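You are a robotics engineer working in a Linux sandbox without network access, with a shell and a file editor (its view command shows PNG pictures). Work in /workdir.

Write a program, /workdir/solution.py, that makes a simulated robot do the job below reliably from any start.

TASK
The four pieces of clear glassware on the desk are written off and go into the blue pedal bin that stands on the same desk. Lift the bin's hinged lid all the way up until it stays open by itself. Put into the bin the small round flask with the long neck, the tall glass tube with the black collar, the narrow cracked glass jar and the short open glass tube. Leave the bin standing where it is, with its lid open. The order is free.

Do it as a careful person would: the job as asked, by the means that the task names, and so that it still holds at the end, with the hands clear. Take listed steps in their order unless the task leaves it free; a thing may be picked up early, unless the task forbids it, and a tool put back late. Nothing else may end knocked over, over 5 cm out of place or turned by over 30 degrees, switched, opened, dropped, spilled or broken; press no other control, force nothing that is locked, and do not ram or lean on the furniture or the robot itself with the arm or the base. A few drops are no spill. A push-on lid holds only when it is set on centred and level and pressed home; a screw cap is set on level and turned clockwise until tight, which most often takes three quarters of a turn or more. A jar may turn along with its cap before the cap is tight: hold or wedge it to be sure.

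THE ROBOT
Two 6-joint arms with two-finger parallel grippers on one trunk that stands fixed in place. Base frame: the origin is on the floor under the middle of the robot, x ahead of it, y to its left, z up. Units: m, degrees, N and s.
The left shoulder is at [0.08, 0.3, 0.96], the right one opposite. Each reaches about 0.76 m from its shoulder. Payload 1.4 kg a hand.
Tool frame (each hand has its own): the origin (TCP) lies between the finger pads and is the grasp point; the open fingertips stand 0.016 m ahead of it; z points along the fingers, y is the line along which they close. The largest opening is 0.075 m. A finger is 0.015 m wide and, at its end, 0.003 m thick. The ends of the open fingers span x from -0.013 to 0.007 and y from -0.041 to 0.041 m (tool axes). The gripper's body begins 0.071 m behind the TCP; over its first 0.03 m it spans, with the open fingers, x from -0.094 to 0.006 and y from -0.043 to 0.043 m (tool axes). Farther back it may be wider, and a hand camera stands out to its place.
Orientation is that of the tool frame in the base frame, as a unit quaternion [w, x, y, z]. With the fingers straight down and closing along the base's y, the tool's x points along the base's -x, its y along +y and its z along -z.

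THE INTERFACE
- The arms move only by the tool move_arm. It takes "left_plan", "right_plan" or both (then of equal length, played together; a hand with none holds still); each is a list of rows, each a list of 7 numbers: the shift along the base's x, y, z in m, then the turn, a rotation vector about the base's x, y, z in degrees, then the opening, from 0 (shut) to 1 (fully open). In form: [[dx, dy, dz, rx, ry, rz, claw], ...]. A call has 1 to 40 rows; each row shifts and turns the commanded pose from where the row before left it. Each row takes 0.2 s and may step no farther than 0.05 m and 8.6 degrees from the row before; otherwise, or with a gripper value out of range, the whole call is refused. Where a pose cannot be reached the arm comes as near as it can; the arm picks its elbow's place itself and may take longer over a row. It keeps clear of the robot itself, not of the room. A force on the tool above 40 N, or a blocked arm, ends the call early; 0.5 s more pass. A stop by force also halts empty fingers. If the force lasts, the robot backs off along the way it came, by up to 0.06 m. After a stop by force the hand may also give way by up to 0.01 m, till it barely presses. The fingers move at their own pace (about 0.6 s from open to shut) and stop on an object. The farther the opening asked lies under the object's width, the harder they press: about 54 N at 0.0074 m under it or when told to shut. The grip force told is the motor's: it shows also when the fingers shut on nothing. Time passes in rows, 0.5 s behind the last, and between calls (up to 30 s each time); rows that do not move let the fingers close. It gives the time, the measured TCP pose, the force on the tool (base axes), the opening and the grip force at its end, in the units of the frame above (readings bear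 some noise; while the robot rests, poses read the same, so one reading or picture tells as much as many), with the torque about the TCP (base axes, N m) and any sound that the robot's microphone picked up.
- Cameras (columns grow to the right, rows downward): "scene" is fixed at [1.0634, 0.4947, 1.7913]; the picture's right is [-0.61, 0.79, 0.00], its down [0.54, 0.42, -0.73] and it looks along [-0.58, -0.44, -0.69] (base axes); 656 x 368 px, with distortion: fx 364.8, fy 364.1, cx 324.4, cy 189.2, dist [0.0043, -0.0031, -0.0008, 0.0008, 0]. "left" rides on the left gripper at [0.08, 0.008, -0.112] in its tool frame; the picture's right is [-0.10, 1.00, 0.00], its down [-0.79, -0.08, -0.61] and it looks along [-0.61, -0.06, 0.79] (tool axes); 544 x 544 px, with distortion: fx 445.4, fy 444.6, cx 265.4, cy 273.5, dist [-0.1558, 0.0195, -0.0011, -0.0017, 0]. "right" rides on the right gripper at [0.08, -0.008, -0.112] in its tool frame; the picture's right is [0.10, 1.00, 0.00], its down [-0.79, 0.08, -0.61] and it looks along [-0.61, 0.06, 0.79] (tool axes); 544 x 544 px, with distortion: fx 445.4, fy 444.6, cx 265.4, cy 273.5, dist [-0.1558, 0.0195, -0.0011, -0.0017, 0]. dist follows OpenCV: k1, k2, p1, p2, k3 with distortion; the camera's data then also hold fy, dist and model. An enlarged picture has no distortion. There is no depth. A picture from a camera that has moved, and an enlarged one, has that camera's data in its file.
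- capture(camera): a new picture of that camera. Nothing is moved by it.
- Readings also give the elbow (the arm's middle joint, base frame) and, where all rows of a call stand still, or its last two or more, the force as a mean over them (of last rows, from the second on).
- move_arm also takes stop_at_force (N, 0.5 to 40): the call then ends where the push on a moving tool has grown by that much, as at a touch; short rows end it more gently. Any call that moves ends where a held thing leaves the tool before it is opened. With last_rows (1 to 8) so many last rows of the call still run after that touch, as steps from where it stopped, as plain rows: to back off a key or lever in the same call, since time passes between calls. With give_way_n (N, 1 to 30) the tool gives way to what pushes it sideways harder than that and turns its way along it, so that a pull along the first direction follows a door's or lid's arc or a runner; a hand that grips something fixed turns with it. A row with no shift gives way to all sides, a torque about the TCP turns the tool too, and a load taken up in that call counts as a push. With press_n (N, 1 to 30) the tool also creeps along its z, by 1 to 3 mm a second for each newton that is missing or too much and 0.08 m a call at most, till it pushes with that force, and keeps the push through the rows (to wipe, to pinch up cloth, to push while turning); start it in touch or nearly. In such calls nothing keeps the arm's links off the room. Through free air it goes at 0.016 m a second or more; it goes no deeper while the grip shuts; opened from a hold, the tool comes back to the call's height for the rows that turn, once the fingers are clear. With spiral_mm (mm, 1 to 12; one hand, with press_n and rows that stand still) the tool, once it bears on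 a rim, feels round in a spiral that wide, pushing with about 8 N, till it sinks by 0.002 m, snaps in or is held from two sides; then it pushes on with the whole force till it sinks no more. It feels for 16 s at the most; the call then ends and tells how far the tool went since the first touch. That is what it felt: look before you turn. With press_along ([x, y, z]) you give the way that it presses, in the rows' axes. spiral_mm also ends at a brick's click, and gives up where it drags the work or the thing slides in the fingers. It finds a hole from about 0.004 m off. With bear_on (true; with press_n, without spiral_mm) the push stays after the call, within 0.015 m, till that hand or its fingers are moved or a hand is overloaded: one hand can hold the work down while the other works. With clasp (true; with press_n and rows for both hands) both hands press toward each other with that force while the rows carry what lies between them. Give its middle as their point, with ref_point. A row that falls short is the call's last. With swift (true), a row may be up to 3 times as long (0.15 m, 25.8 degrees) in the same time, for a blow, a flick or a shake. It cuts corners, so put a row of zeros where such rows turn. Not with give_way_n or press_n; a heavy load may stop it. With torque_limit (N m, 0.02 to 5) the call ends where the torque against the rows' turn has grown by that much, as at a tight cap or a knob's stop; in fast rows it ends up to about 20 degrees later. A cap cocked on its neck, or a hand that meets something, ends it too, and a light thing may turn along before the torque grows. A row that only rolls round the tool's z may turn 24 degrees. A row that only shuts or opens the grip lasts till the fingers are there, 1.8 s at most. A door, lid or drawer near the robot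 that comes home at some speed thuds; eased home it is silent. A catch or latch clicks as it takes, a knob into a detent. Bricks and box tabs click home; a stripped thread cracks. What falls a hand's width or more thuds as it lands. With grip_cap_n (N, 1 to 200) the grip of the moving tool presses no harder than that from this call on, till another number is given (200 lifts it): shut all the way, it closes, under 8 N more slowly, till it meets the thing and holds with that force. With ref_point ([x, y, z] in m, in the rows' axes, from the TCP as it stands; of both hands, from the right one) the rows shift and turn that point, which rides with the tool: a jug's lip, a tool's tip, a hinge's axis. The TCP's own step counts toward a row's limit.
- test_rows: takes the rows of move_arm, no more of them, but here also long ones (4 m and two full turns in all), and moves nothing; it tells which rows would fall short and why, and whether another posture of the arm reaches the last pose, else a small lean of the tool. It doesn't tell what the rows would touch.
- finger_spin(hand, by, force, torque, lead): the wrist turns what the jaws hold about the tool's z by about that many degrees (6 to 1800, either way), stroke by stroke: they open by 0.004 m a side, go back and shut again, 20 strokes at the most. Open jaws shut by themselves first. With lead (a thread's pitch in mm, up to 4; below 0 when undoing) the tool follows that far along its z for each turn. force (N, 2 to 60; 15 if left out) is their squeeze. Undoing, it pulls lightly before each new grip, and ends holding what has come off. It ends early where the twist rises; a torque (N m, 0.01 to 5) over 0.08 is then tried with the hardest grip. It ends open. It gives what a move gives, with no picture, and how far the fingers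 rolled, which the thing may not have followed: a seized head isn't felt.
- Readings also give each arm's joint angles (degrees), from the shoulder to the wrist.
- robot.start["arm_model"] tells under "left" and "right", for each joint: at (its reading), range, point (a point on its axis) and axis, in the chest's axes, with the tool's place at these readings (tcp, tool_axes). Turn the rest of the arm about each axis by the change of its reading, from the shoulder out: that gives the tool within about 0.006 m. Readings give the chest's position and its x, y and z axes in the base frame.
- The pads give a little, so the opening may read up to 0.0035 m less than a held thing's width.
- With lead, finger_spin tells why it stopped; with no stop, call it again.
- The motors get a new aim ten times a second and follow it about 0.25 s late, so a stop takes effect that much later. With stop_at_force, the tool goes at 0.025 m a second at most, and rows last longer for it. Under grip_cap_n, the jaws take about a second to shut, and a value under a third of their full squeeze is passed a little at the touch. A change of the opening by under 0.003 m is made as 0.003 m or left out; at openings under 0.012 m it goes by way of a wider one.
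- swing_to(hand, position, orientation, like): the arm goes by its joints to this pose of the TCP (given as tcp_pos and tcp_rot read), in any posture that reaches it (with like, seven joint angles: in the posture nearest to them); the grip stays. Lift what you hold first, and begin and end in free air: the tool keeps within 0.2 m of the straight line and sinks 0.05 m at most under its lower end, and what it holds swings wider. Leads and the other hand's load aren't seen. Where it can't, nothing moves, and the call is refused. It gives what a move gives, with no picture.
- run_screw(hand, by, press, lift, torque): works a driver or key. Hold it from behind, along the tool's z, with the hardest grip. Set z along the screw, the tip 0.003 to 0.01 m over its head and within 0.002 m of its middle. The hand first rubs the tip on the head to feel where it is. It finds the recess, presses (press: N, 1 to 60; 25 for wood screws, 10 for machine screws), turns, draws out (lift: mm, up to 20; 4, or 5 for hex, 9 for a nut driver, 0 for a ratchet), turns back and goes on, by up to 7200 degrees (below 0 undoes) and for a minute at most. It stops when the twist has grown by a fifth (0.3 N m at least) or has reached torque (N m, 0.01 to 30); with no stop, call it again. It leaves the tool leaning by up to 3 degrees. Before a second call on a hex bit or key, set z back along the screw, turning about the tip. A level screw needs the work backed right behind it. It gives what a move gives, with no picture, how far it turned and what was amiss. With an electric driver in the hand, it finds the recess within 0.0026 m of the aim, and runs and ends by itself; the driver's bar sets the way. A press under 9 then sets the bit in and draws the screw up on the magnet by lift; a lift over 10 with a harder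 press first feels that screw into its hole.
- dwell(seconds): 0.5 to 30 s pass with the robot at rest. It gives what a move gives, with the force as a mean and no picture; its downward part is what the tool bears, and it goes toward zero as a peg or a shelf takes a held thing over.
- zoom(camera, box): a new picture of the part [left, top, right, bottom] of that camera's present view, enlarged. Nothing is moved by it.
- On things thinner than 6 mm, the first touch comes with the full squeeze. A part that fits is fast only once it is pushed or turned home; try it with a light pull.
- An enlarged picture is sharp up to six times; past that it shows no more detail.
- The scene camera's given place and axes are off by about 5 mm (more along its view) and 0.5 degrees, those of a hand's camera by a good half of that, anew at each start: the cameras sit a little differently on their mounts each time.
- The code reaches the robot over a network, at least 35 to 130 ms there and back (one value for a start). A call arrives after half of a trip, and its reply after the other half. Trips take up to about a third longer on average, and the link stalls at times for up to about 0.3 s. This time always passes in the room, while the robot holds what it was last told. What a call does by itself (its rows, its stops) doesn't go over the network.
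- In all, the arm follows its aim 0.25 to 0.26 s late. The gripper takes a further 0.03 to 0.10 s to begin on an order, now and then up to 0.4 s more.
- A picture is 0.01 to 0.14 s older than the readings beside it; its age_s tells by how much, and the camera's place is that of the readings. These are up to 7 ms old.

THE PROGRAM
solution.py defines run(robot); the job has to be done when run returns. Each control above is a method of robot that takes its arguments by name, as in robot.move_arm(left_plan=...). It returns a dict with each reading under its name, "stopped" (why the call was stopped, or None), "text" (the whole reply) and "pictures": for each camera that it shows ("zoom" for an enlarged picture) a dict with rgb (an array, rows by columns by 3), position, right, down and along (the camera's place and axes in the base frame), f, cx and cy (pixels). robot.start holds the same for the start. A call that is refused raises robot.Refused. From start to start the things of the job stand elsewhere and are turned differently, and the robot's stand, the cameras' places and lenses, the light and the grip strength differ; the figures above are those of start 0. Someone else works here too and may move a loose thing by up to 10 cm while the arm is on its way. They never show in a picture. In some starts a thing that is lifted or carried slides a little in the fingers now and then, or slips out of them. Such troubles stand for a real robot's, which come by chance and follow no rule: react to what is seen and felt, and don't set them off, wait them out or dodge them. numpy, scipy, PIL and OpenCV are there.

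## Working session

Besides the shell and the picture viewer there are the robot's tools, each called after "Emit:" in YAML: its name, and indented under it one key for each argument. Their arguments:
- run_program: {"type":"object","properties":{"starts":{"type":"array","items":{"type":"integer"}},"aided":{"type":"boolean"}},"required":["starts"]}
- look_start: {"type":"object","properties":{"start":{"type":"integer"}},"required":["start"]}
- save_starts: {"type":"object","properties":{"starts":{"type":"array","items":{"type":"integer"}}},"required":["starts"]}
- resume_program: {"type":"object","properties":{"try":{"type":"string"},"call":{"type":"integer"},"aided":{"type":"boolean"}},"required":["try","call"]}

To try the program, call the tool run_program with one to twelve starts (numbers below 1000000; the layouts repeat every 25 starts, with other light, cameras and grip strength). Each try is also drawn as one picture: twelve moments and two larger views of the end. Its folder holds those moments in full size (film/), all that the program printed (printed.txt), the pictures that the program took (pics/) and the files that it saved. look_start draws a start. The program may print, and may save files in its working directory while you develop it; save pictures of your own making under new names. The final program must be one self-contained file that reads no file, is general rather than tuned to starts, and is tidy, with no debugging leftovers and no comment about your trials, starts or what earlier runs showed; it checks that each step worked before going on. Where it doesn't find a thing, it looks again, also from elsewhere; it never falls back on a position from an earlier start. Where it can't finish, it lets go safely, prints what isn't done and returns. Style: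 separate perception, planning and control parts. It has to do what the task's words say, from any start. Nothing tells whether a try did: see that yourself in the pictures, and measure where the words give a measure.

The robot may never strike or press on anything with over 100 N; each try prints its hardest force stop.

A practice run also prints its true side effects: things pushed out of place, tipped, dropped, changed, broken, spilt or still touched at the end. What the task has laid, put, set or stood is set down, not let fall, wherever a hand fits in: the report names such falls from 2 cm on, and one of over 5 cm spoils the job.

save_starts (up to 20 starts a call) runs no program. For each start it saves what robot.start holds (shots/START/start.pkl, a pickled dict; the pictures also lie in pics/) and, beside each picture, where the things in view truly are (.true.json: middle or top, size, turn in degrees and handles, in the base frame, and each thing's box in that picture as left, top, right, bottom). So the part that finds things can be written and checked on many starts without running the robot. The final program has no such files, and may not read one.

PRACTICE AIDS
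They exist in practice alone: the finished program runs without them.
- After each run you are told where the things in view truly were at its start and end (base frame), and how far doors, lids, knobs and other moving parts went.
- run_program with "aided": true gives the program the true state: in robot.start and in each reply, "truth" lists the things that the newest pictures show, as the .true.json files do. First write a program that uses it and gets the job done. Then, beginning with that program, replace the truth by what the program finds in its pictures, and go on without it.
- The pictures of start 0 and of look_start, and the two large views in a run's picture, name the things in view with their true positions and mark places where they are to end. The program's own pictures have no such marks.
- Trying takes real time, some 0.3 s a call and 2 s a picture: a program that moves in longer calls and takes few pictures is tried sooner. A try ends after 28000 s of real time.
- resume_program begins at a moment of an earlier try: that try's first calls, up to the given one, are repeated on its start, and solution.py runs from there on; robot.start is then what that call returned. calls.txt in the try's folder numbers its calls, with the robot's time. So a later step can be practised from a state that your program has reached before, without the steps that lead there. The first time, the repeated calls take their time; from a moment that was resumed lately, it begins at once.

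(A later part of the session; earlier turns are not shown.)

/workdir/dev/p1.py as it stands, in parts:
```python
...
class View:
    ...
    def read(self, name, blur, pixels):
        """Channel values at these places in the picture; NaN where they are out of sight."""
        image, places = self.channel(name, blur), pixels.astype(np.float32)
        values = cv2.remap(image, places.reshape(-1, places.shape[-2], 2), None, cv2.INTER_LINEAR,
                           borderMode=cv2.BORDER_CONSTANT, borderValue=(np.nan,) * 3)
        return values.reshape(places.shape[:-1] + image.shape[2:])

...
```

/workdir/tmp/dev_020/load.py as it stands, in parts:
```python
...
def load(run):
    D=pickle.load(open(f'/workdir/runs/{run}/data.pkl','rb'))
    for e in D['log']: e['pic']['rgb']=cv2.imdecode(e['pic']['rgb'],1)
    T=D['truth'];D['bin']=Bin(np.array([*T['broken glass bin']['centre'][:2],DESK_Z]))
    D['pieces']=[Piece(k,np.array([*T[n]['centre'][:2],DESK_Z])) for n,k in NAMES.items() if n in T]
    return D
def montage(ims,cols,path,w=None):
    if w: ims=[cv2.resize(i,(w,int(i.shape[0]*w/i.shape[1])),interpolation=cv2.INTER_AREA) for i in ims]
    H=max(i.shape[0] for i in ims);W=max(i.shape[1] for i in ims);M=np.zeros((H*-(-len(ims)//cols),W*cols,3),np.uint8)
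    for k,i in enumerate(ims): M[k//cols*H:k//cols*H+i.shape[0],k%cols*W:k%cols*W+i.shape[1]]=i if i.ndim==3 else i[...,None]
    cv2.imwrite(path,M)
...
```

```bash
cd /workdir; sed -n 1,420p dev/p2.py
```

```text
# ----------------------------------------------------------------------------
# Planning: kinematics and collision model
# ----------------------------------------------------------------------------

UPPER_ARM, FOREARM, WRIST_LINK = 0.264, 0.2523, 0.074
SHOULDER_OFFSET = 0.02
ELBOW_BEND = 13.8
WRIST_TO_TCP = np.array([0.044, 0.0, 0.1663])
FINGERTIP = np.array([-0.002, 0.0, 0.008])
# Working ranges, kept inside the joints' ends and away from singular postures.
JOINT_LOW = np.array([-85.0, -60.0, 23.0, -84.0, -75.0, -115.0])
JOINT_HIGH = np.array([85.0, 100.0, 160.0, 84.0, 75.0, 115.0])
BENT_ELBOW = 46.0           # from here on the arm is well away from being straight
PARKED = np.array([0.0, -28.0, 118.0, 55.0, 0.0, 0.0])

# Balls (x, y, z, radius) along the edges of each part, in that part's frame.
# A finger's y counts from its pad.
FINGER_BALLS = np.array(
    [(0.001, -0.001, 0.011, 0.005), (-0.006, -0.001, 0.010, 0.005),
     (0.001, 0.001, -0.008, 0.005), (-0.018, 0.001, -0.011, 0.005),
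     (0.001, 0.006, -0.027, 0.005), (-0.036, 0.007, -0.031, 0.005),
     (0.000, 0.014, -0.046, 0.006), (-0.058, 0.014, -0.049, 0.006)]
    + [(x, 0.021, -0.064, 0.006) for x in (0.0, -0.029, -0.059, -0.088)])
PALM_BALLS = np.array(
    [(x, y, -0.086, 0.012) for x in (-0.004, -0.031, -0.057, -0.084) for y in (-0.033, 0.033)]
    + [(-0.004, 0.0, -0.086, 0.012), (-0.084, 0.0, -0.086, 0.012), (-0.082, 0.0, -0.112, 0.014)]
    + [(-0.044, 0.0, z, 0.03) for z in (-0.115, -0.135, -0.155, -0.175)]
    + [(x, x / 10, -0.124 + x / 14, 0.008) for x in (0.005, 0.025, 0.045, 0.063)])
# The left hand's camera is a cube; the right hand is the left one's mirror image.
CAMERA_MIDDLE = np.array([0.0871, 0.0087, -0.1213])
CAMERA_AXES = np.array([(-0.1, 1.0, 0.0), (-0.79, -0.08, -0.61), (-0.61, -0.06, 0.79)])
CAMERA_BALLS = np.array([(*CAMERA_MIDDLE + np.dot(corner, CAMERA_AXES), 0.003)
                         for corner in product((-0.0083, 0.0083), repeat=3)] + [(*CAMERA_MIDDLE, 0.013)])
WRIST_BALLS = np.array([(0, 0, 0, 0.034), (0, 0, 0.02, 0.029), (0, 0, 0.04, 0.0295),
                        (-0.062, 0, 0.074, 0.038)])
FOREARM_BALLS = np.array([(-0.05 * (1 - z / FOREARM), 0, z, radius) for z, radius in (
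    (0.04, 0.038), (0.09, 0.038), (0.13, 0.038), (0.16, 0.038), (0.185, 0.039), (0.205, 0.042),
    (0.22, 0.044), (0.235, 0.038))] + [(0, 0, 0, 0.045)])
TIP_BALLS = 8               # the first balls of a hand: the ends of both fingers
HAND_BALLS = 2 * len(FINGER_BALLS) + len(PALM_BALLS)
CAMERA = slice(HAND_BALLS, HAND_BALLS + len(CAMERA_BALLS))


def other_hand(hand):
    return HANDS[1 - HANDS.index(hand)]


def arm_base(hand):
    return np.array([0.06, 0.3 if hand == "left" else -0.3, 0.96])


def attitude(yaw, pitch, roll=0.0):
    """Tool axes: fingers towards `yaw`, `pitch` below level, rolled about themselves."""
    return turn_about(2, yaw) @ turn_about(1, 90.0 + np.asarray(pitch)) @ turn_about(2, roll)


def bearing(hand, point):
    offset = point - arm_base(hand)
    return np.degrees(np.arctan2(offset[..., 1], offset[..., 0]))


def link_frames(hand, q):
    """Origins and axes of the upper arm, forearm, wrist link and tool."""
    swing = turn_about(2, q[..., 0])
    upper = swing @ turn_about(1, q[..., 1])
    fore = swing @ turn_about(1, q[..., 1] + q[..., 2] - ELBOW_BEND)
    link = swing @ turn_about(1, q[..., 1] + q[..., 2] + q[..., 3])
    tool = link @ turn_about(0, q[..., 4]) @ turn_about(2, q[..., 5])
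    shoulder = arm_base(hand) + SHOULDER_OFFSET * swing[..., 0]
    elbow = shoulder + UPPER_ARM * upper[..., 2]
    wrist = elbow + FOREARM * fore[..., 2]
    tcp = wrist + WRIST_LINK * link[..., 2] + tool @ WRIST_TO_TCP
    return (shoulder, upper), (elbow, fore), (wrist, link), (tcp, tool)


def tool_pose(hand, q):
    return link_frames(hand, q)[-1]


def joints_for(hand, tcp, axes):
    """Joint angles for tool poses; a pose too far away gives an elbow beyond its range."""
    centre = tcp - axes @ WRIST_TO_TCP - arm_base(hand)
    swing = np.degrees(np.arctan2(centre[..., 1], centre[..., 0]))
    rest = turn_about(2, -swing) @ axes
    lean = np.arctan2(rest[..., 0, 2], rest[..., 2, 2]) % (2 * np.pi)
    side = np.arcsin(np.clip(-rest[..., 1, 2], -1, 1))
    roll = np.arctan2(rest[..., 1, 0], rest[..., 1, 1])
    out = np.hypot(centre[..., 0], centre[..., 1]) - SHOULDER_OFFSET - WRIST_LINK * np.sin(lean)
    up = centre[..., 2] - WRIST_LINK * np.cos(lean)
    cosine = (out ** 2 + up ** 2 - UPPER_ARM ** 2 - FOREARM ** 2) / (2 * UPPER_ARM * FOREARM)
    bend = np.arccos(np.clip(cosine, -1, 1)) - np.maximum(cosine - 1, 0)
    shoulder = np.arctan2(out, up) - np.arctan2(FOREARM * np.sin(bend),
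                                                UPPER_ARM + FOREARM * np.cos(bend))
    elbow = bend + np.radians(ELBOW_BEND)
    return stack(swing, *np.degrees(np.broadcast_arrays(
        shoulder, elbow, lean - shoulder - elbow, side, roll)))


def overreach(q, spare=0.0):
    """Degrees by which postures lie outside the working ranges less `spare`."""
    return np.maximum(np.maximum(JOINT_LOW + spare - q, q - JOINT_HIGH + spare), 0).sum(-1)


@dataclass(frozen=True, eq=False)
class Body:
    """An arm with its finger opening and the piece that it holds (in the tool frame)."""
    hand: str
    opening: float = MAX_OPENING
    load: Piece = None

    def tool_balls(self):
        fingers = np.repeat(FINGER_BALLS, 2, axis=0)
        fingers[:, 1] = (fingers[:, 1] + self.opening / 2) * np.resize([1, -1], len(fingers))
        parts = [fingers, np.vstack([PALM_BALLS, CAMERA_BALLS]) * [1, 1 if self.hand == "left" else -1, 1, 1]]
        if self.load is not None:
            parts.append(np.column_stack(self.load.spheres()))
        return np.vstack(parts)

    def balls(self, q):
        """Centres (..., n, 3) and radii (n) of the balls that cover it; the tool's come first."""
        _, elbow, wrist, tool = link_frames(self.hand, q)
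        groups = (tool, self.tool_balls()), (wrist, WRIST_BALLS), (elbow, FOREARM_BALLS)
        centres = [origin[..., None, :] + balls[:, :3] @ np.swapaxes(axes, -1, -2)
                   for (origin, axes), balls in groups]
        return np.concatenate(centres, -2), np.concatenate([b[:, 3] for _, b in groups])


def corner_gap(*excesses):
    """Signed distance to a convex solid, from the distances beyond each of its faces."""
    outside = np.sqrt(sum(np.maximum(e, 0) ** 2 for e in excesses))
    return outside + np.minimum(np.maximum.reduce(np.broadcast_arrays(*excesses)), 0)


def box_gap(points, low, high):
    return corner_gap(*(np.maximum(low[i] - points[..., i], points[..., i] - high[i])
                        for i in range(3)))


def rod_gap(points, start, end, radius):
    line = end - start
    offset = points - start
    share = np.clip(np.einsum("...i,...i", offset, line) / norm(line) ** 2, 0, 1)
    return norm(offset - share[..., None] * line) - radius


def piece_gap(points, piece):
    offset = points - piece.foot
    height = offset @ piece.axis
    out = np.sqrt(np.maximum(norm(offset) ** 2 - height ** 2, 0))
    length = piece.kind.length
    gap = corner_gap(out - piece.kind.radius(length), np.abs(height - length / 2) - length / 2)
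    belly, radius = max(piece.kind.profile, key=lambda ring: ring[1])
    return np.minimum(gap, np.hypot(out, height - belly) - radius - 0.002) if belly else gap


def bin_gap(points, bin_):
    """Distance to the bin's wall, hinge and pedal."""
    local = bin_.to_local(points)
    out = np.hypot(local[..., 0], local[..., 1])
    wall = corner_gap(np.maximum(out - BIN_RADIUS, MOUTH_RADIUS - out), local[..., 2] - BIN_HEIGHT)
    hinge = box_gap(local, (-0.045, 0.112, 0.31), (0.045, 0.135, 0.365))
    pedal = box_gap(local, (-0.043, -0.178, 0.0), (0.043, -0.12, 0.048))
    return np.minimum(wall, np.minimum(hinge, pedal))


def lid_gap(points, bin_, angle):
    """Distance to the lid with its tab; `angle` broadcasts against the points."""
    x, y, z = np.moveaxis(bin_.to_local(points) - HINGE, -1, 0)
    sine, cosine = np.sin(np.radians(angle)), np.cos(np.radians(angle))
    along, above = z * sine - y * cosine, z * cosine + y * sine
    out = np.hypot(x, along - LID_RADIUS)
    disc = corner_gap(out - LID_RADIUS, np.abs(above - 0.006) - 0.009)
    dome = corner_gap(out - 0.1, np.abs(above - 0.018) - 0.018)
    tab = corner_gap(np.abs(x) - 0.04, np.abs(along - TAB_END + 0.02) - 0.02,
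                     np.abs(above - 0.003) - 0.005)
    return np.minimum(disc, np.minimum(dome, tab))


@dataclass(frozen=True, eq=False)
class World:
    """What an arm has to keep clear of."""
    bin: Bin
    pieces: tuple
    idle_arm: tuple         # (start, end, radius) rods
    unseen: float = 0.0     # height of what may stand anywhere on the desk

    @property
    def desk(self):
        return self.bin.foot[2]

    def without(self, kind):
        return replace(self, pieces=tuple(p for p in self.pieces if p.kind is not kind))

    def desk_gap(self, points):
        return corner_gap(0.42 - points[..., 0], points[..., 2] - self.desk - self.unseen)

    def fixed_gap(self, points):
        """Distance to the robot's trunk, its idle arm and the bounds of the workplace."""
        x, y, z = np.moveaxis(points, -1, 0)
        gaps = [corner_gap(x - 0.14, z - 0.895), np.hypot(x, y) - 0.035, 0.89 - x,
                max(0.5, self.bin.foot[1] + 0.62) - y, y - min(-0.7, self.bin.foot[1] - 0.65)]
        return np.minimum.reduce(gaps + [rod_gap(points, *rod) for rod in self.idle_arm])

    def things_gap(self, points):
        return np.minimum.reduce([bin_gap(points, self.bin), self.fixed_gap(points)]
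                                 + [piece_gap(points, piece) for piece in self.pieces])

    def gap(self, points):
        return np.minimum.reduce([self.things_gap(points), self.desk_gap(points),
                                  lid_gap(points, self.bin, self.bin.lid)])


def arm_rods(body, q):
    """Coarse rods (start, end, radius) round an arm, without its load."""
    (shoulder, _), (elbow, fore), (wrist, link), (tcp, axes) = link_frames(body.hand, q)
    rods = [(shoulder, elbow, 0.055), (elbow + fore @ [-0.04, 0.0, 0.0], wrist, 0.055),
            (wrist, wrist + link @ [-0.05, 0.0, 0.074], 0.045)]
    for start, end, radius in (((0.0, 0.0, 0.0), (-0.035, 0.0, -0.055), body.opening / 2 + 0.014),
                               ((-0.07, 0.0, -0.085), (-0.018, 0.0, -0.085), 0.048),
                               ((-0.044, 0.0, -0.11), (-0.044, 0.0, -0.19), 0.04),
                               ((0.0, 0.0, -0.124), (0.085, 0.0, -0.118), 0.02)):
        rods.append((tcp + axes @ start, tcp + axes @ end, radius))
    return tuple(rods)


def self_gap(body, q, centres, radii):
    """Distance from the tool and its load to the arm's own foot and upper arm."""
    (shoulder, _), (elbow, _), _, _ = link_frames(body.hand, q)
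    count = len(body.tool_balls())
    gaps = rod_gap(centres[..., :count, :], shoulder[..., None, :], elbow[..., None, :], 0.045)
    return (gaps - radii[:count]).min(-1)


def clearance(world, body, q):
    centres, radii = body.balls(q)
    return np.minimum((world.gap(centres) - radii).min(-1), self_gap(body, q, centres, radii))


def lack(value, wanted):
    """Squared shortfall, in centimetres."""
    return (100 * np.maximum(wanted - value, 0)) ** 2


# ----------------------------------------------------------------------------
# Planning: free moves, views and the lid's arc
# ----------------------------------------------------------------------------

ROOMY, TIGHT = 0.05, 0.02   # wanted and least clearance of a free move
CAMERA_PLACE = np.array([0.08, 0.0, -0.112])
CAMERA_DIP = 20.0           # from the fingers to the clear part of the picture


def plan_path(world, body, start, goal):
    """A smooth joint path that keeps clear, and keeps a load over the desk where it can."""
    ends = clearance(world, body, np.array([start, goal]))
    least = min(TIGHT, ends.min() - 0.004)
    allowed = overreach(np.array([start, goal])).max() + 2.0

    def paths(bends, count):
        t = np.linspace(0, 1, count)[:, None]
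        waves = np.sin(np.pi * t * [1, 2, 3])
        return start + t * (goal - start) + waves @ bends.reshape(-1, 3, 6)

    def cost(bends):
        q = paths(bends, 22)
        tcp, axes = tool_pose(body.hand, q)
        steps = norm(np.diff(tcp, axis=1)) + 0.002 * norm(np.diff(q, axis=1))
        from_start = np.pad(np.cumsum(steps, axis=1), ((0, 0), (1, 0)))
        wanted = np.minimum(ROOMY, np.minimum(ends[0] + 0.3 * from_start,
                                              ends[1] + 0.3 * (from_start[:, -1:] - from_start)))
        stretch = np.maximum(min(start[2], goal[2], BENT_ELBOW) - q[..., 2], 0)
        trouble = lack(clearance(world, body, q), wanted) + 0.3 * (overreach(q) + stretch) ** 2
        if body.load is not None:
            load_x = (tcp + axes @ body.load.middle)[..., 0]
            trouble += 0.03 * lack(load_x, min(load_x[0, 0], load_x[0, -1]))
        return 60 * (steps ** 2).sum(1) + 2 * trouble.mean(1) + trouble.max(1)

    found = []
    for scale in (0.5, 1.0, 1.5):
        spread = scale * np.outer([1.0, 0.4, 0.2], [15, 20, 25, 25, 15, 10]).ravel()
        bends, value = minimise(cost, np.zeros(18), spread, size=72, rounds=16, first=200)
        path = paths(bends, 120)[0]
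        gap = clearance(world, body, path).min()
        if gap >= least and overreach(path).max() <= allowed:
            found.append((value, path))
            if gap >= min(0.8 * ROOMY, ends.min() - 0.004):
                break
    if not found:
        raise Failed(f"no clear path for the {body.hand} arm")
    return min(found, key=lambda pair: pair[0])[1]


def plan_view(world, body, target, distance, yaw, dip, roll=0.0):
    """A posture whose hand camera has `target` in clear view, from about this direction."""
    def postures(p):
        sight = attitude(p[:, 0], p[:, 1], p[:, 3])
        axes = sight @ turn_about(1, CAMERA_DIP)
        camera = target - p[:, 2:3] * sight[..., 2]
        return joints_for(body.hand, camera - axes @ CAMERA_PLACE, axes), camera

    def cost(p):
        q, camera = postures(p)
        line = np.linspace(camera, target, 9, axis=1)[:, :6]
        hidden = np.minimum(bin_gap(line, world.bin), lid_gap(line, world.bin, world.bin.lid))
        return (lack(clearance(world, body, q), ROOMY + 0.015) + overreach(q, 8) ** 2
                + lack(hidden.min(1), 0.03) + (np.square((p - wish) / tolerance)).sum(1))

    wish, tolerance = np.array([yaw, dip, distance, roll]), np.array([20, 12, 0.04, 15])
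    best, _ = minimise(cost, wish, tolerance, first=400)
    q = postures(best[None])[0][0]
    if overreach(q) > 0 or clearance(world, body, q) < 0.035:
        raise Failed(f"no place from which the {body.hand} hand can look")
    return q


def plan_peek(world, body):
    """A posture whose hand camera stands over the open bin and looks at its floor."""
    def cost(q):
        tcp, axes = tool_pose(body.hand, q)
        line = world.bin.floor - tcp - axes @ CAMERA_PLACE
        sight = apply(np.swapaxes(axes @ turn_about(1, -CAMERA_DIP - 2), -1, -2), unit(line))
        return (lack(clearance(world, body, q), 0.04) + overreach(q, 3) ** 2
                + lack(MOUTH_RADIUS - norm(line[:, :2]), 0.03) / 2 + lack(line[:, 2], -0.5)
                + np.square((sight - UP) / [0.05, 0.16, 0.1]).sum(1))

    seeds = [[bearing(body.hand, world.bin.foot), 35, 45, 70, 0, roll] for roll in (-100, 100)]
    q, _ = min((minimise(cost, seed, [5, 8, 10, 8, 15, 10], first=400) for seed in seeds),
               key=lambda pair: pair[1])
    if overreach(q) > 0 or clearance(world, body, q) < 0.022:
        raise Failed(f"the {body.hand} camera does not get over the bin")
    return q


@dataclass(frozen=True, eq=False)
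class LidStroke:
    """Shut fingertips go under the lid's tab and push the lid round its hinge."""
    hand: str
    shape: np.ndarray       # yaw, pitch and roll at the start, halfway and the end; last contact
    cost: float = 0.0

    def pose(self, bin_, angle):
        tcp, axes = stroke_poses(self.shape[None], bin_, np.atleast_1d(angle).astype(float))
        return (tcp[0], axes[0]) if np.ndim(angle) else (tcp[0, 0], axes[0, 0])

    def ready_pose(self, bin_, away):
        tcp, axes = ready_poses(self.shape[None], bin_, away)
        return tcp[0], axes[0]


def stroke_poses(shapes, bin_, angles):
    t = np.clip(angles / LID_STOP, 0, 1)[:, None]
    blend = np.hstack([(1 - t) * (1 - 2 * t), 4 * t * (1 - t), t * (2 * t - 1)])
    yaw, pitch, roll = np.moveaxis(blend @ shapes[:, :9].reshape(-1, 3, 3), -1, 0)
    axes = attitude(yaw + bin_.heading, pitch, roll)
    along = np.interp(angles, [5, 20], [2 * BIN_RADIUS + 0.004, 2 * BIN_RADIUS - 0.012])
    slide = np.interp(angles, [25, 85], [0.0, 1.0])
    contact = stack(slide * shapes[:, 9:10], -(along + slide * (shapes[:, 10:11] - along)), -0.008)
    return bin_.to_base(lid_to_bin(contact, angles)) - axes @ FINGERTIP, axes


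def ready_poses(shapes, bin_, away):
    """Below the tab and `away` from the bin's wall."""
    tcp, axes = stroke_poses(shapes, bin_, np.zeros(1))
    return tcp[:, 0] + bin_.to_base(np.array([0.0, -away, -0.025])) - bin_.foot, axes[:, 0]


def plan_lid_stroke(world, hand):
    bin_, body = world.bin, Body(hand, 0.0)
    angles = np.array([0, 0, 0, 12, 25, 40, 55, 70, 82, LID_STOP + 2.0])
    wish = np.array([35, -5, 90, 35, -15, 45, 45, -20, 0, -0.01, 0.235])
    tolerance = np.array([20, 12, 15, 25, 20, 30, 25, 20, 30, 0.04, 0.04])

    def measures(shapes):
        tcp, axes = stroke_poses(shapes, bin_, angles)
        tcp[:, 0], tcp[:, 1] = (ready_poses(shapes, bin_, away)[0] for away in (0.06, 0.0))
        q = joints_for(hand, tcp, axes)
        centres, radii = body.balls(q)
        lid = lid_gap(centres, bin_, angles[:, None]) - radii
        rest = np.minimum(world.things_gap(centres), world.desk_gap(centres)) - radii
        gaps = np.minimum(lid, rest)
        fingers = gaps[..., TIP_BALLS:2 * len(FINGER_BALLS)].min((1, 2))
        palm = np.minimum(gaps[..., 2 * len(FINGER_BALLS):].min(2),
                          self_gap(body, q, centres, radii)).min(1)
        return q, fingers, palm

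    def cost(shapes):
        q, fingers, palm = measures(shapes)
        on_lid = LID_RADIUS - np.hypot(shapes[:, 9], shapes[:, 10] - LID_RADIUS)
        return (2 * lack(fingers, 0.012) + lack(palm, 0.04) + 4 * lack(on_lid, 0.018)
                + overreach(q, 10).max(1) ** 2 / 10 + np.square((shapes - wish) / tolerance).sum(1))

    best, value = minimise(cost, wish, tolerance, size=120, rounds=25, first=600)
    q, fingers, palm = measures(best[None])
    if overreach(q).max() > 0 or fingers[0] < -0.007 or palm[0] < 0.015:
        return None
    return LidStroke(hand, best, value)


# ----------------------------------------------------------------------------
# Planning: grasps, the way down into the bin, and the routes that join them
# ----------------------------------------------------------------------------

PAD = np.array([-0.002, 0.0, 0.007])        # middle of the fingertips' pads
STAND_OFF = 0.06
LIFT = 0.035
LEAST_GAP, WANTED_GAP = 0.0015, 0.012       # between the arm and the bin on the way down
LEAST_PLAY = 0.009          # of the hand across the bin, in which it would jam
RIM_SPARE = 0.004           # more for the camera where it could catch on the rim
FLARE = 0.6                 # of the funnel over the bin's mouth
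SLIGHT_FALL = 0.017         # up to here a piece counts as set down
SHORT_FALL, LONGEST_FALL = 0.032, 0.045     # wanted and allowed where the hand does not reach the floor
SUPPORTS = FLASK, TALL_TUBE     # these should stay standing, as the short ones may have to go on them
SITE_RADIUS = 0.062         # nearer the bin's middle, no other piece can be stood on a piece
STANDING_HEIGHT = 0.19      # what stands on the bin's floor ends below this
LONGEST_SPAN = 0.66         # from an arm's foot to the middle of a bin that it serves
WIDE_MOUTH_COST, NARROW_MOUTH_COST = 70.0, 170.0    # of standing a piece on another one
FALL_COST, STAGING_COST, FAIR_DETOUR = 12.0, 7.0, 30.0


@dataclass(frozen=True)
```

```bash
cd /workdir; sed -n 420,830p dev/p2.py; ls runs/044_start220 runs/044_start220/pics | head -30; head -30 runs/044_start220/printed.txt
```

```text
@dataclass(frozen=True)
class Hold:
    """How a piece sits between the fingertips."""
    slant: float            # of its foot from the fingers' direction, towards the camera
    overhang: float         # of its mouth beyond the pads' middle

    def load(self, kind):
        down = turn_about(1, self.slant)[:, 2]
        return Piece(kind, PAD + (kind.length - self.overhang) * down, -down)

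    def body(self, hand, kind):
        return Body(hand, 2 * kind.radius(kind.length - self.overhang), self.load(kind))


# The holds worth trying, each with a cost for how little of the piece it covers or shows.
HOLDS = {Hold(slant, overhang): cost + (slant > 70) for slant in (29.0, 36.0, 43.0, 51.0, 61.0, 74.0)
         for overhang, cost in ((0.001, 100.0), (0.007, 45.0), (0.013, 15.0), (0.022, 3.0), (0.032, 0.0))}
RAISING_HOLDS = [Hold(slant, 0.035) for slant in (-68.0, -60.0, -52.0, -45.0, -35.0, 45.0, 60.0, 75.0)]


def overhang_of(load):
    """How far a piece in the tool frame reaches beyond the pads' middle."""
    return (load.mouth - PAD) @ load.axis


def frame_round(axis):
    """Axes whose z is `axis`."""
    across = unit(np.cross([0.3, 0.9, 0.3], axis))
    return np.stack([across, np.cross(axis, across), axis], -1)


def grasp_pose(load, middle, axis, spin):
    """Tool poses, spun about a piece with this middle and axis, that hold it as `load`."""
    axes = frame_round(axis) @ turn_about(2, spin) @ frame_round(load.axis).T
    return middle - axes @ load.middle, axes


def held(piece, tcp, axes):
    """The piece in the frame of a tool at this pose."""
    return piece.moved(-axes.T @ tcp, axes.T)


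@dataclass(frozen=True, eq=False)
class Grasp:
    hand: str
    hold: Hold
    axes: np.ndarray
    cost: float

    def pose(self, piece, back=0.0):
        """The tool's pose for the piece as last seen, drawn `back` along the fingers."""
        load = self.hold.load(piece.kind)
        axes = Rotation.from_rotvec(np.cross(self.axes @ load.axis, piece.axis)).as_matrix() @ self.axes
        return piece.middle - axes @ load.middle - back * axes[:, 2], axes


def best_approach(world, hand, piece, load):
    """Axes and cost of the best tool pose round a piece that sits as `load`; None if there is none."""
    others, body = world.without(piece.kind), Body(hand)
    tcp, axes = grasp_pose(load, piece.middle, piece.axis, np.arange(0, 360, 4))
    way = [tcp - share * STAND_OFF * axes[..., 2] for share in (0.0, 0.5, 1.0)] + [tcp + LIFT * UP]
    q = joints_for(hand, np.stack(way, 1), axes[:, None])
    reached = overreach(q, 3).max(1) == 0
    if not reached.any():
        return None
    q, axes = q[reached], axes[reached]
    centres, radii = body.balls(q)
    desk = others.desk_gap(centres) - radii + 0.005
    desk[..., :2 * len(FINGER_BALLS)] += 0.01
    rest = np.minimum(others.things_gap(centres), lid_gap(centres, world.bin, world.bin.lid)) - radii
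    own = (piece_gap(centres, piece) - radii)[..., 2 * len(FINGER_BALLS):]
    gaps = np.minimum(np.minimum(desk, rest).min((1, 2)), own.min((1, 2)) + 0.015)
    stretch = np.maximum(BENT_ELBOW - q[..., 2].min(1), 0)
    costs = (lack(gaps, 0.04) + overreach(q, 14).max(1) ** 2 / 40 + stretch ** 2 / 15
             + np.square(q[:, 0, 4:] / 70).sum(1))
    best = costs.argmin()
    return (axes[best], costs[best]) if gaps[best] > 0.012 else None


def plan_grasp(world, hand, piece, hold):
    """The best way to take a piece off the desk in this hold; None if there is none."""
    approach = best_approach(world, hand, piece, hold.load(piece.kind))
    return approach and Grasp(hand, hold, *approach)


def plan_placing(world, body, spot):
    """The tool pose that stands the load on this spot; None if there is none."""
    approach = best_approach(world, body.hand, spot, body.load)
    return approach and (spot.middle - approach[0] @ body.load.middle, approach[0])


def refine_path(residuals, knots, stiffness, between=4):
    """Damped Gauss-Newton for a smooth joint path whose postures each have their own residuals."""
    count = len(knots)
    marks = np.linspace(0, count - 1, between * (count - 1) + 1)
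    blend = np.maximum(1 - np.abs(marks[:, None] - np.arange(count)), 0)
    steps = np.kron(np.diff(np.eye(count), axis=0), np.diag(stiffness))
    smooth = steps.T @ steps

    def total(knots):
        return np.square(residuals(blend @ knots)).sum() + knots.ravel() @ smooth @ knots.ravel()

    damping, cost = 0.05, total(knots)
    for _ in range(60):
        values = residuals(blend @ knots + np.vstack([np.zeros(6), 0.01 * np.eye(6)])[:, None])
        slopes = np.einsum("mk,imr->kimr", blend, (values[1:] - values[0]) / 0.01).reshape(knots.size, -1)
        normal, gradient = smooth + slopes @ slopes.T, slopes @ values[0].ravel() + smooth @ knots.ravel()
        for _ in range(8):
            trial = knots - np.linalg.solve(normal + damping * np.eye(knots.size), gradient).reshape(-1, 6)
            if (value := total(trial)) < cost:
                break
            damping *= 4
        else:
            break
        knots, cost, gain, damping = trial, value, cost - value, damping / 3
        if gain < 1e-4 * cost:
            break
    return blend @ knots


def funnel_gaps(bin_, body, q):
    """Clearance of each ball of an arm whose tool has to keep within a funnel over the bin's mouth."""
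    centres, radii = body.balls(q)
    local = bin_.to_local(centres)
    out, over = np.hypot(local[..., 0], local[..., 1]), local[..., 2] - BIN_HEIGHT
    inside, flare = MOUTH_RADIUS - out, np.maximum(over, 0)
    inside[..., CAMERA] -= RIM_SPARE * np.exp(-np.square(over[..., CAMERA] / 0.02))
    funnel = np.where(inside > 0, np.hypot(inside, flare), flare + FLARE * inside)
    wall = corner_gap(np.maximum(out - BIN_RADIUS, inside), over)
    pedal_lever = box_gap(local, (-0.012, -MOUTH_RADIUS, 0.0), (0.012, -0.06, BIN_FLOOR + 0.006))
    gaps = [np.where(np.arange(len(radii)) < len(body.tool_balls()), funnel, wall),
            lid_gap(centres, bin_, bin_.lid) - 0.01, pedal_lever]
    return np.minimum.reduce(gaps + [piece_gap(centres, piece) - 0.008 for piece in bin_.contents]) - radii


def load_axis(body, q):
    return tool_pose(body.hand, q)[1] @ body.load.axis


def lowest_point(body, q):
    """The middle of the load's lower end, and the height of its lowest point."""
    tcp, axes = tool_pose(body.hand, q)
    middle, axis, kind = tcp + axes @ body.load.middle, axes @ body.load.axis, body.load.kind
    end = middle - np.sign(axis[..., 2:]) * axis * kind.length / 2
    return end, end[..., 2] - kind.radius(0.0) * np.hypot(axis[..., 0], axis[..., 1])


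def camera_height(body, q):
    tcp, axes = tool_pose(body.hand, q)
    return (tcp + axes @ body.tool_balls()[CAMERA][-1, :3])[..., 2]


def beyond(value, limit, softness):
    return np.logaddexp(0, (value - limit) / softness)


def hindrances(bin_, body, q):
    """Residuals that grow as an arm nears the bin, what is in it, or its joints' ends."""
    gaps = funnel_gaps(bin_, body, q)
    camera = gaps[..., CAMERA].min(-1, keepdims=True)
    play = camera + gaps[..., :HAND_BALLS].min(-1, keepdims=True)
    gaps = np.concatenate([camera, np.delete(gaps, CAMERA, -1)], -1)
    squeeze = beyond(-gaps, -WANTED_GAP, 0.004) + 2 * beyond(-gaps, -LEAST_GAP, 0.0008)
    limits = np.maximum(JOINT_LOW + 1.5 - q, 0) + np.maximum(q - JOINT_HIGH + 1.5, 0)
    stretch = beyond(-q[..., 2:3], -28.0, 4.0)
    return np.concatenate([squeeze, 4 * beyond(-play, -LEAST_PLAY, 0.0012), 3 * limits, stretch], -1)


@dataclass(frozen=True, eq=False)
class Landing:
    """The aim of a way down into the bin: its floor, or the mouth of a piece that stands there."""
    bin: Bin
    support: Piece = None

    @property
    def level(self):
        return (self.support.mouth if self.support else self.bin.floor)[2]

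    @property
    def cost(self):
        return self.support and (NARROW_MOUTH_COST if self.support.kind is FLASK else WIDE_MOUTH_COST) or 0.0

    @property
    def surroundings(self):
        return replace(self.bin, contents=tuple(p for p in self.bin.contents if p is not self.support))

    def fall(self, body, q):
        return lowest_point(body, q)[1] - self.level

    def released(self, body):
        """The arm with its fingers as far apart as they go to let go of the load."""
        return replace(body, opening=min(body.opening + 0.026, MAX_OPENING if self.support else 0.045))

    def placed(self, body, q):
        """The load as it stands after it is let go in this posture."""
        return Piece(body.load.kind, np.array([*lowest_point(body, q)[0][:2], self.level]))

    def hindrances(self, body, q):
        return hindrances(self.surroundings, self.released(body), q)

    def misses(self, body, q):
        """Residuals for letting go in these postures."""
        kind, lean = body.load.kind, load_axis(body, q)[..., :2]
        end, level = lowest_point(body, q)
        if self.support:
            misses = [(end - self.support.mouth) / 0.001, lean / 0.01]
        else:
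            fall, inward = level - self.level, SITE_RADIUS - norm((end - self.bin.foot)[..., :2])
            care = 2 if kind in SUPPORTS else 1
            misses = [stack((fall + 0.006) / 0.007 + 1.5 * beyond(fall, SHORT_FALL / care, 0.0025),
                            beyond(inward, 0, 0.003)), lean * 3 * care ** 2 * kind.length / kind.radius(0.0)]
        return np.concatenate([self.hindrances(body, q), *misses], -1)

    def allows(self, body, q):
        """Whether the load may be let go in this posture."""
        if self.hindrances(body, q).max() > 9:
            return False
        if self.support:
            return norm(lowest_point(body, q)[0] - self.support.mouth) < 0.003
        return self.fall(body, q) < LONGEST_FALL

    def stop_level(self, planned):
        """How far down the load is taken: until it bears, where the plan ends near enough for that."""
        return self.level - 0.004 if planned < self.level + 0.012 else planned + 0.002

    def takes(self, body, q):
        """Whether a load that has come to rest in this posture may be let go."""
        if not self.support:
            return self.fall(body, q) < LONGEST_FALL + 0.002
        aside = norm((lowest_point(body, q)[0] - self.support.mouth)[:2])
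        return abs(self.fall(body, q)) < 0.012 and aside < self.support.kind.radius(1.0) / 2

    def endings(self, body):
        """Costs and postures in which the load may be let go, with the wrist rolled either way."""
        def cost(q):
            return np.square(self.misses(body, q)).sum(-1) / 2 + self.cost

        found = []
        for roll in (-50, 50):
            seed = [bearing(body.hand, self.bin.foot), 60, 37, 60, 0, roll]
            seed, _ = minimise(cost, seed, [4, 4, 6, 8, 18, 20], size=72, rounds=10, first=600)
            q = refine_path(lambda q: self.misses(body, q), seed[None], np.zeros(6))[0]
            if self.allows(body, q):
                found.append((cost(q) + FALL_COST * (self.fall(body, q) > SLIGHT_FALL), q))
        return found

    def way_to(self, body, last):
        """A path from over the mouth to the posture `last`.

        The hand's camera stands out most, so the postures are spaced evenly by its height.
        """
        top, share = self.bin.foot[2] + BIN_HEIGHT + 0.035, np.linspace(0, 1, 45)
        placed, bottom = self.placed(body, last), lowest_point(body, last)[1]

        def passing(q):
            centres, radii = replace(self.released(body), load=None).balls(q)
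            return (piece_gap(centres, placed) - radii).min(-1)

        def over_mouth(q):
            miss = (lowest_point(body, q)[1] - top) / 0.005
            return np.concatenate([self.hindrances(body, q), miss[..., None], (q - seed) / 25], -1)

        def residuals(q):
            end, level = lowest_point(body, q)
            plumb = np.interp(level - bottom, [0.03, 0.07, 0.13, STANDING_HEIGHT], [150, 35, 25, 0])
            spacing = np.where(share > 0, (camera_height(body, q) - heights) / 0.0015, (level - top) / 0.003)
            brushing = beyond(-passing(q), 0.003 - min(passing(last), 0.012), 0.001)
            return np.concatenate([self.hindrances(body, q), plumb[..., None] * (end - placed.foot)[..., :2],
                                   stack(spacing, brushing), 15 * (share[:, None] == 1) * (q - last)], -1)

        seed = np.array([bearing(body.hand, self.bin.foot), 25, 40, 65, 0, last[5]])
        first = refine_path(over_mouth, seed[None], np.zeros(6))[0]
        heights = np.interp(share ** 0.8, [0, 1], camera_height(body, np.array([first, last])))
        return refine_path(residuals, np.linspace(first, last, 12), [0.4, 0.22, 0.16, 0.2, 0.2, 0.16])

    def descents(self, body, endings):
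        """The clear ways down to these endings."""
        for cost, last in endings:
            path = self.way_to(body, last)
            passed = np.linspace(path[:-1], path[1:], 4)
            clear = funnel_gaps(self.surroundings, self.released(body), passed).min() > -0.001
            if clear and self.allows(body, path[-1]):
                yield Descent(self, path, cost + np.square(self.hindrances(body, passed)).sum(-1).max() / 2)


Descent = namedtuple("Descent", "landing path cost")


def landings(bin_):
    """The bin's floor, and the mouths of the pieces that stand on it with nothing on them."""
    def free(piece):
        return all(other is piece or norm((other.foot - piece.mouth) * [1, 1, 2]) > 0.03 for other in bin_.contents)

    return [Landing(bin_)] + [Landing(bin_, piece) for piece in bin_.contents
                              if piece.axis[2] > 0.995 and piece.foot[2] < bin_.floor[2] + 0.03 and free(piece)]


def plan_descents(bin_, body, last):
    """The ways to set the load down in the bin, from the best; a stack would hinder all but the `last`."""
    found = [descent for landing in landings(bin_) for descent in landing.descents(body, landing.endings(body))]
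    if not found:
        raise Failed(f"the {body.load.kind.name} would stay too high over the bin's floor")
    return sorted(found, key=lambda descent: (bool(descent.landing.support) and not last, descent.cost))


def free_spots(world, piece):
    """Places on the piece's side of the bin where it could stand, each with a cost."""
    foot, others = world.bin.foot, world.without(piece.kind)
    side = np.sign(piece.middle[1] - foot[1])
    for x in (-0.1, -0.08, -0.055, -0.03):
        for y in np.arange(0.2, 0.36, 0.025):
            spot = Piece(piece.kind, foot + [x, side * y, 0.0])
            room = others.things_gap(spot.middle)
            if room > 0.06:
                yield spot, lack(room, 0.1) / 4 + lack(x, -0.06) / 16


@dataclass(frozen=True, eq=False)
class Route:
    piece: Piece
    grasp: Grasp
    cost: float
    spot: Piece = None      # where the piece is first stood, to be taken anew from there
    least: float = 0.0      # the cost if the piece could be taken in the best hold without trouble


def delivering_hands(bin_):
    spans = {hand: norm((bin_.foot - arm_base(hand))[:2]) for hand in HANDS}
    return [hand for hand in HANDS if spans[hand] <= max(LONGEST_SPAN, min(spans.values()))]


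def staged_routes(worlds, piece, grasps, hand, hold, cost):
    """The best route, if any, by a spot from which `hand` can take the piece in this hold."""
    spots = [(spot, extra + regrasp.cost) for spot, extra in free_spots(worlds[hand], piece)
             if norm(spot.middle - piece.middle) > 0.015
             and (regrasp := plan_grasp(worlds[hand], hand, spot, hold))]
    for spot, extra in sorted(spots, key=lambda pair: pair[1])[:4]:
        for grasp in grasps:
            put = plan_grasp(worlds[grasp.hand], grasp.hand, spot, grasp.hold)
            if put:
                return [Route(piece, grasp, cost + extra + grasp.cost + put.cost, spot)]
    return []


def deliveries(piece, places):
    """Ways into the bin as (least cost, hand, hold, landing, endings), from the most promising."""
    found = []
    for landing, (hold, cost) in product(places, HOLDS.items()):
        for hand in delivering_hands(landing.bin):
            if not landing.support or hold.overhang > 0.005:
                endings = [(cost + own, q) for own, q in landing.endings(hold.body(hand, piece.kind))]
                if endings:
                    found.append((min(own for own, _ in endings), hand, hold, landing, endings))
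    return sorted(found, key=lambda delivery: delivery[0])


def plan_route(worlds, piece, places):
    """The cheapest route for a piece to one of these landings; None if there is none."""
    routes, least = [], np.inf
    grasps = [plan_grasp(worlds[hand], hand, piece, hold) for hand in HANDS for hold in HOLDS]
    grasps = sorted(filter(None, grasps), key=lambda grasp: grasp.cost + HOLDS[grasp.hold])
    for bound, hand, hold, landing, endings in deliveries(piece, places) if grasps else ():
        if any(route.cost < bound for route in routes):
            break
        descents = list(landing.descents(hold.body(hand, piece.kind), endings))
        if descents:
            cost = min(descent.cost for descent in descents)
            least = min(least, cost)
            routes += [Route(piece, grasp, cost + grasp.cost)
                       for grasp in grasps if (grasp.hand, grasp.hold) == (hand, hold)]
            if all(cost + STAGING_COST < route.cost for route in routes):
                routes += staged_routes(worlds, piece, grasps, hand, hold, cost + STAGING_COST)
    return min((replace(route, least=least) for route in routes), key=lambda route: route.cost, default=None)


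def raising_route(worlds, piece):
    """The cheapest route that stands a lying piece up on the desk; None if there is none."""
    routes = []
    for hand, guise, hold in product(HANDS, piece.guises, RAISING_HOLDS):
        grasp = plan_grasp(worlds[hand], hand, guise, hold)
        for spot, extra in free_spots(worlds[hand], piece) if grasp else ():
            put = plan_grasp(worlds[hand], hand, spot, hold)
            if put:
                routes.append(Route(guise, grasp, grasp.cost + put.cost + extra, spot))
    return min(routes, key=lambda route: route.cost, default=None)


def next_route(worlds):
    """The route to take next; None if no piece can be set down in the bin.

    A lying piece is first stood up. The short pieces go in first, to the sites where the hand gets
    deepest. If they would stay too high over the floor even there, they go last, on to pieces
    that stand in the bin.
    """
    places, routes = landings(worlds["left"].bin), []
    for piece in worlds["left"].pieces:
        if not piece.upright and (route := raising_route(worlds, piece)):
            return route
    pieces = sorted((piece for piece in worlds["left"].pieces if piece.upright), key=lambda piece: piece.kind.length)
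    for piece in pieces:
        route = plan_route(worlds, piece, places[:1])
        if route and (piece.kind is not SHORT_TUBE or route.least < WIDE_MOUTH_COST):
            if route.cost < route.least + FAIR_DETOUR:
                return route
            routes.append(route)
    if routes:
        return min(routes, key=lambda route: route.cost - route.least)
    return next(filter(None, (plan_route(worlds, piece, places) for piece in reversed(pieces))), None)
runs/044_start220:
calls.txt
film
film.png
log.pkl
moves.pkl
pics
printed.txt
solution.py

runs/044_start220/pics:
000_left.json
000_left.png
000_right.json
000_right.png
000_scene.json
000_scene.png
003_scene.json
003_scene.png
004_zoom.json
004_zoom.png
005_zoom.json
005_zoom.png
006_zoom.json
006_zoom.png
007_zoom.json
007_zoom.png
010_right.json
010_right.png
013_right.json
   watch lid 0 head 0
   found [('sh', 1.13), ('cr', 0.66), ('ta', 0.6), ('sh', 0.27), ('ta', 0.21), ('sh', 0.15)] missing ['fl', 'cr']
   bin r body 6/46 [0. 0. 0. 0. 0. 0.] [752, -98, 730]
   bin r body 2/49 [0. 0. 0. 0. 0. 0.] [752, -98, 730]
   bin r body 8/70 [0. 0. 0. 0. 0. 0.] [752, -98, 730]
   bin r body 2/48 [0. 0. 0. 0. 0. 0.] [752, -98, 730]
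   bin r body 2/46 [0. 0. 0. 0. 0. 0.] [752, -98, 730]
   bin l body 26/41 [-0.9 -0.5 -0.7 -2.5  0.5  3.8] [756, -71, 729]
   bin l body 1/52 [-0.9 -0.5 -0.7 -2.5  0.5  3.8] [756, -71, 729]
   bin l body 0/49 [-0.9 -0.5 -0.7 -2.5  0.5  3.8] [756, -71, 729]
   bin l body 24/64 [-1.2 -1.7 -1.3  5.2  0.5 -0.7] [737, -51, 726]
   found [('cr', 0.62), ('cr', 0.27), ('cr', 0.04), ('cr', 0.03)] missing ['fl']
   found [('fl', 0.21), ('fl', -0.08), ('fl', -0.23), ('fl', -0.34), ('fl', -0.36), ('fl', -0.43)] missing ['fl']
   found [] missing ['fl']
   found [('fl', -0.19), ('fl', -0.25)] missing ['fl']
   found [] missing ['fl']
   found [('fl', -0.07), ('fl', -0.12), ('fl', -0.25), ('fl', -0.35)] missing ['fl']
   found [] missing ['fl']
   found [] missing ['fl']
   found [] missing ['fl']
   found [] missing ['fl']
   found [] missing ['fl']
   found [('fl', -0.22)] missing ['fl']
   found [] missing ['fl']
   found [('fl', -0.32), ('fl', -0.33), ('fl', -0.44), ('fl', -0.6)] missing ['fl']
   found [] missing ['fl']
   found [] missing ['fl']
   found [] missing ['fl']
   found [('fl', -0.19), ('fl', -0.2), ('fl', -0.27), ('fl', -0.28)] missing ['fl']
   BIN moved 182.7 
```

```bash
cd /workdir; cat > dev/t.py <<'E'
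exec(open('dev/load.py').read())
ims=[cv2.imread(f'runs/044_start220/pics/{n}.png') for n in ('000_scene','003_scene')]
ims+=[cv2.resize(cv2.imread(f),(368,368)) for f in sorted(glob.glob('runs/044_start220/pics/*_right.png'))[:2]]
montage(ims,2,'/tmp/m.png')
print(json.load(open('runs/044_start220/pics/003_scene.json')))
E
OPENBLAS_NUM_THREADS=1 python3 dev/t.py; ls runs | sed 's/_start/ /' | awk '{print $2%25}' | sort -n | uniq -c | tr '\n' ' '
```

```text
{'position': [-0.549, 1.0614, 2.0773], 'right': [-0.6875, -0.7262, 0.0], 'down': [-0.3983, 0.3771, -0.8362], 'along': [0.6072, -0.5749, -0.5485], 'f': 503.4, 'cx': 324.4, 'cy': 189.2, 'fy': 502.6, 'dist': [0.0043, -0.0031, -0.0008, 0.0008, 0], 'model': 'radial', 'age_s': 0.086}
      6 0       3 1       4 2      19 3      16 4       3 5       2 6       2 7       1 8       2 9       8 10       2 11       1 12       2 13       1 14       1 15       1 16       3 17       1 18       1 19       1 20 
```

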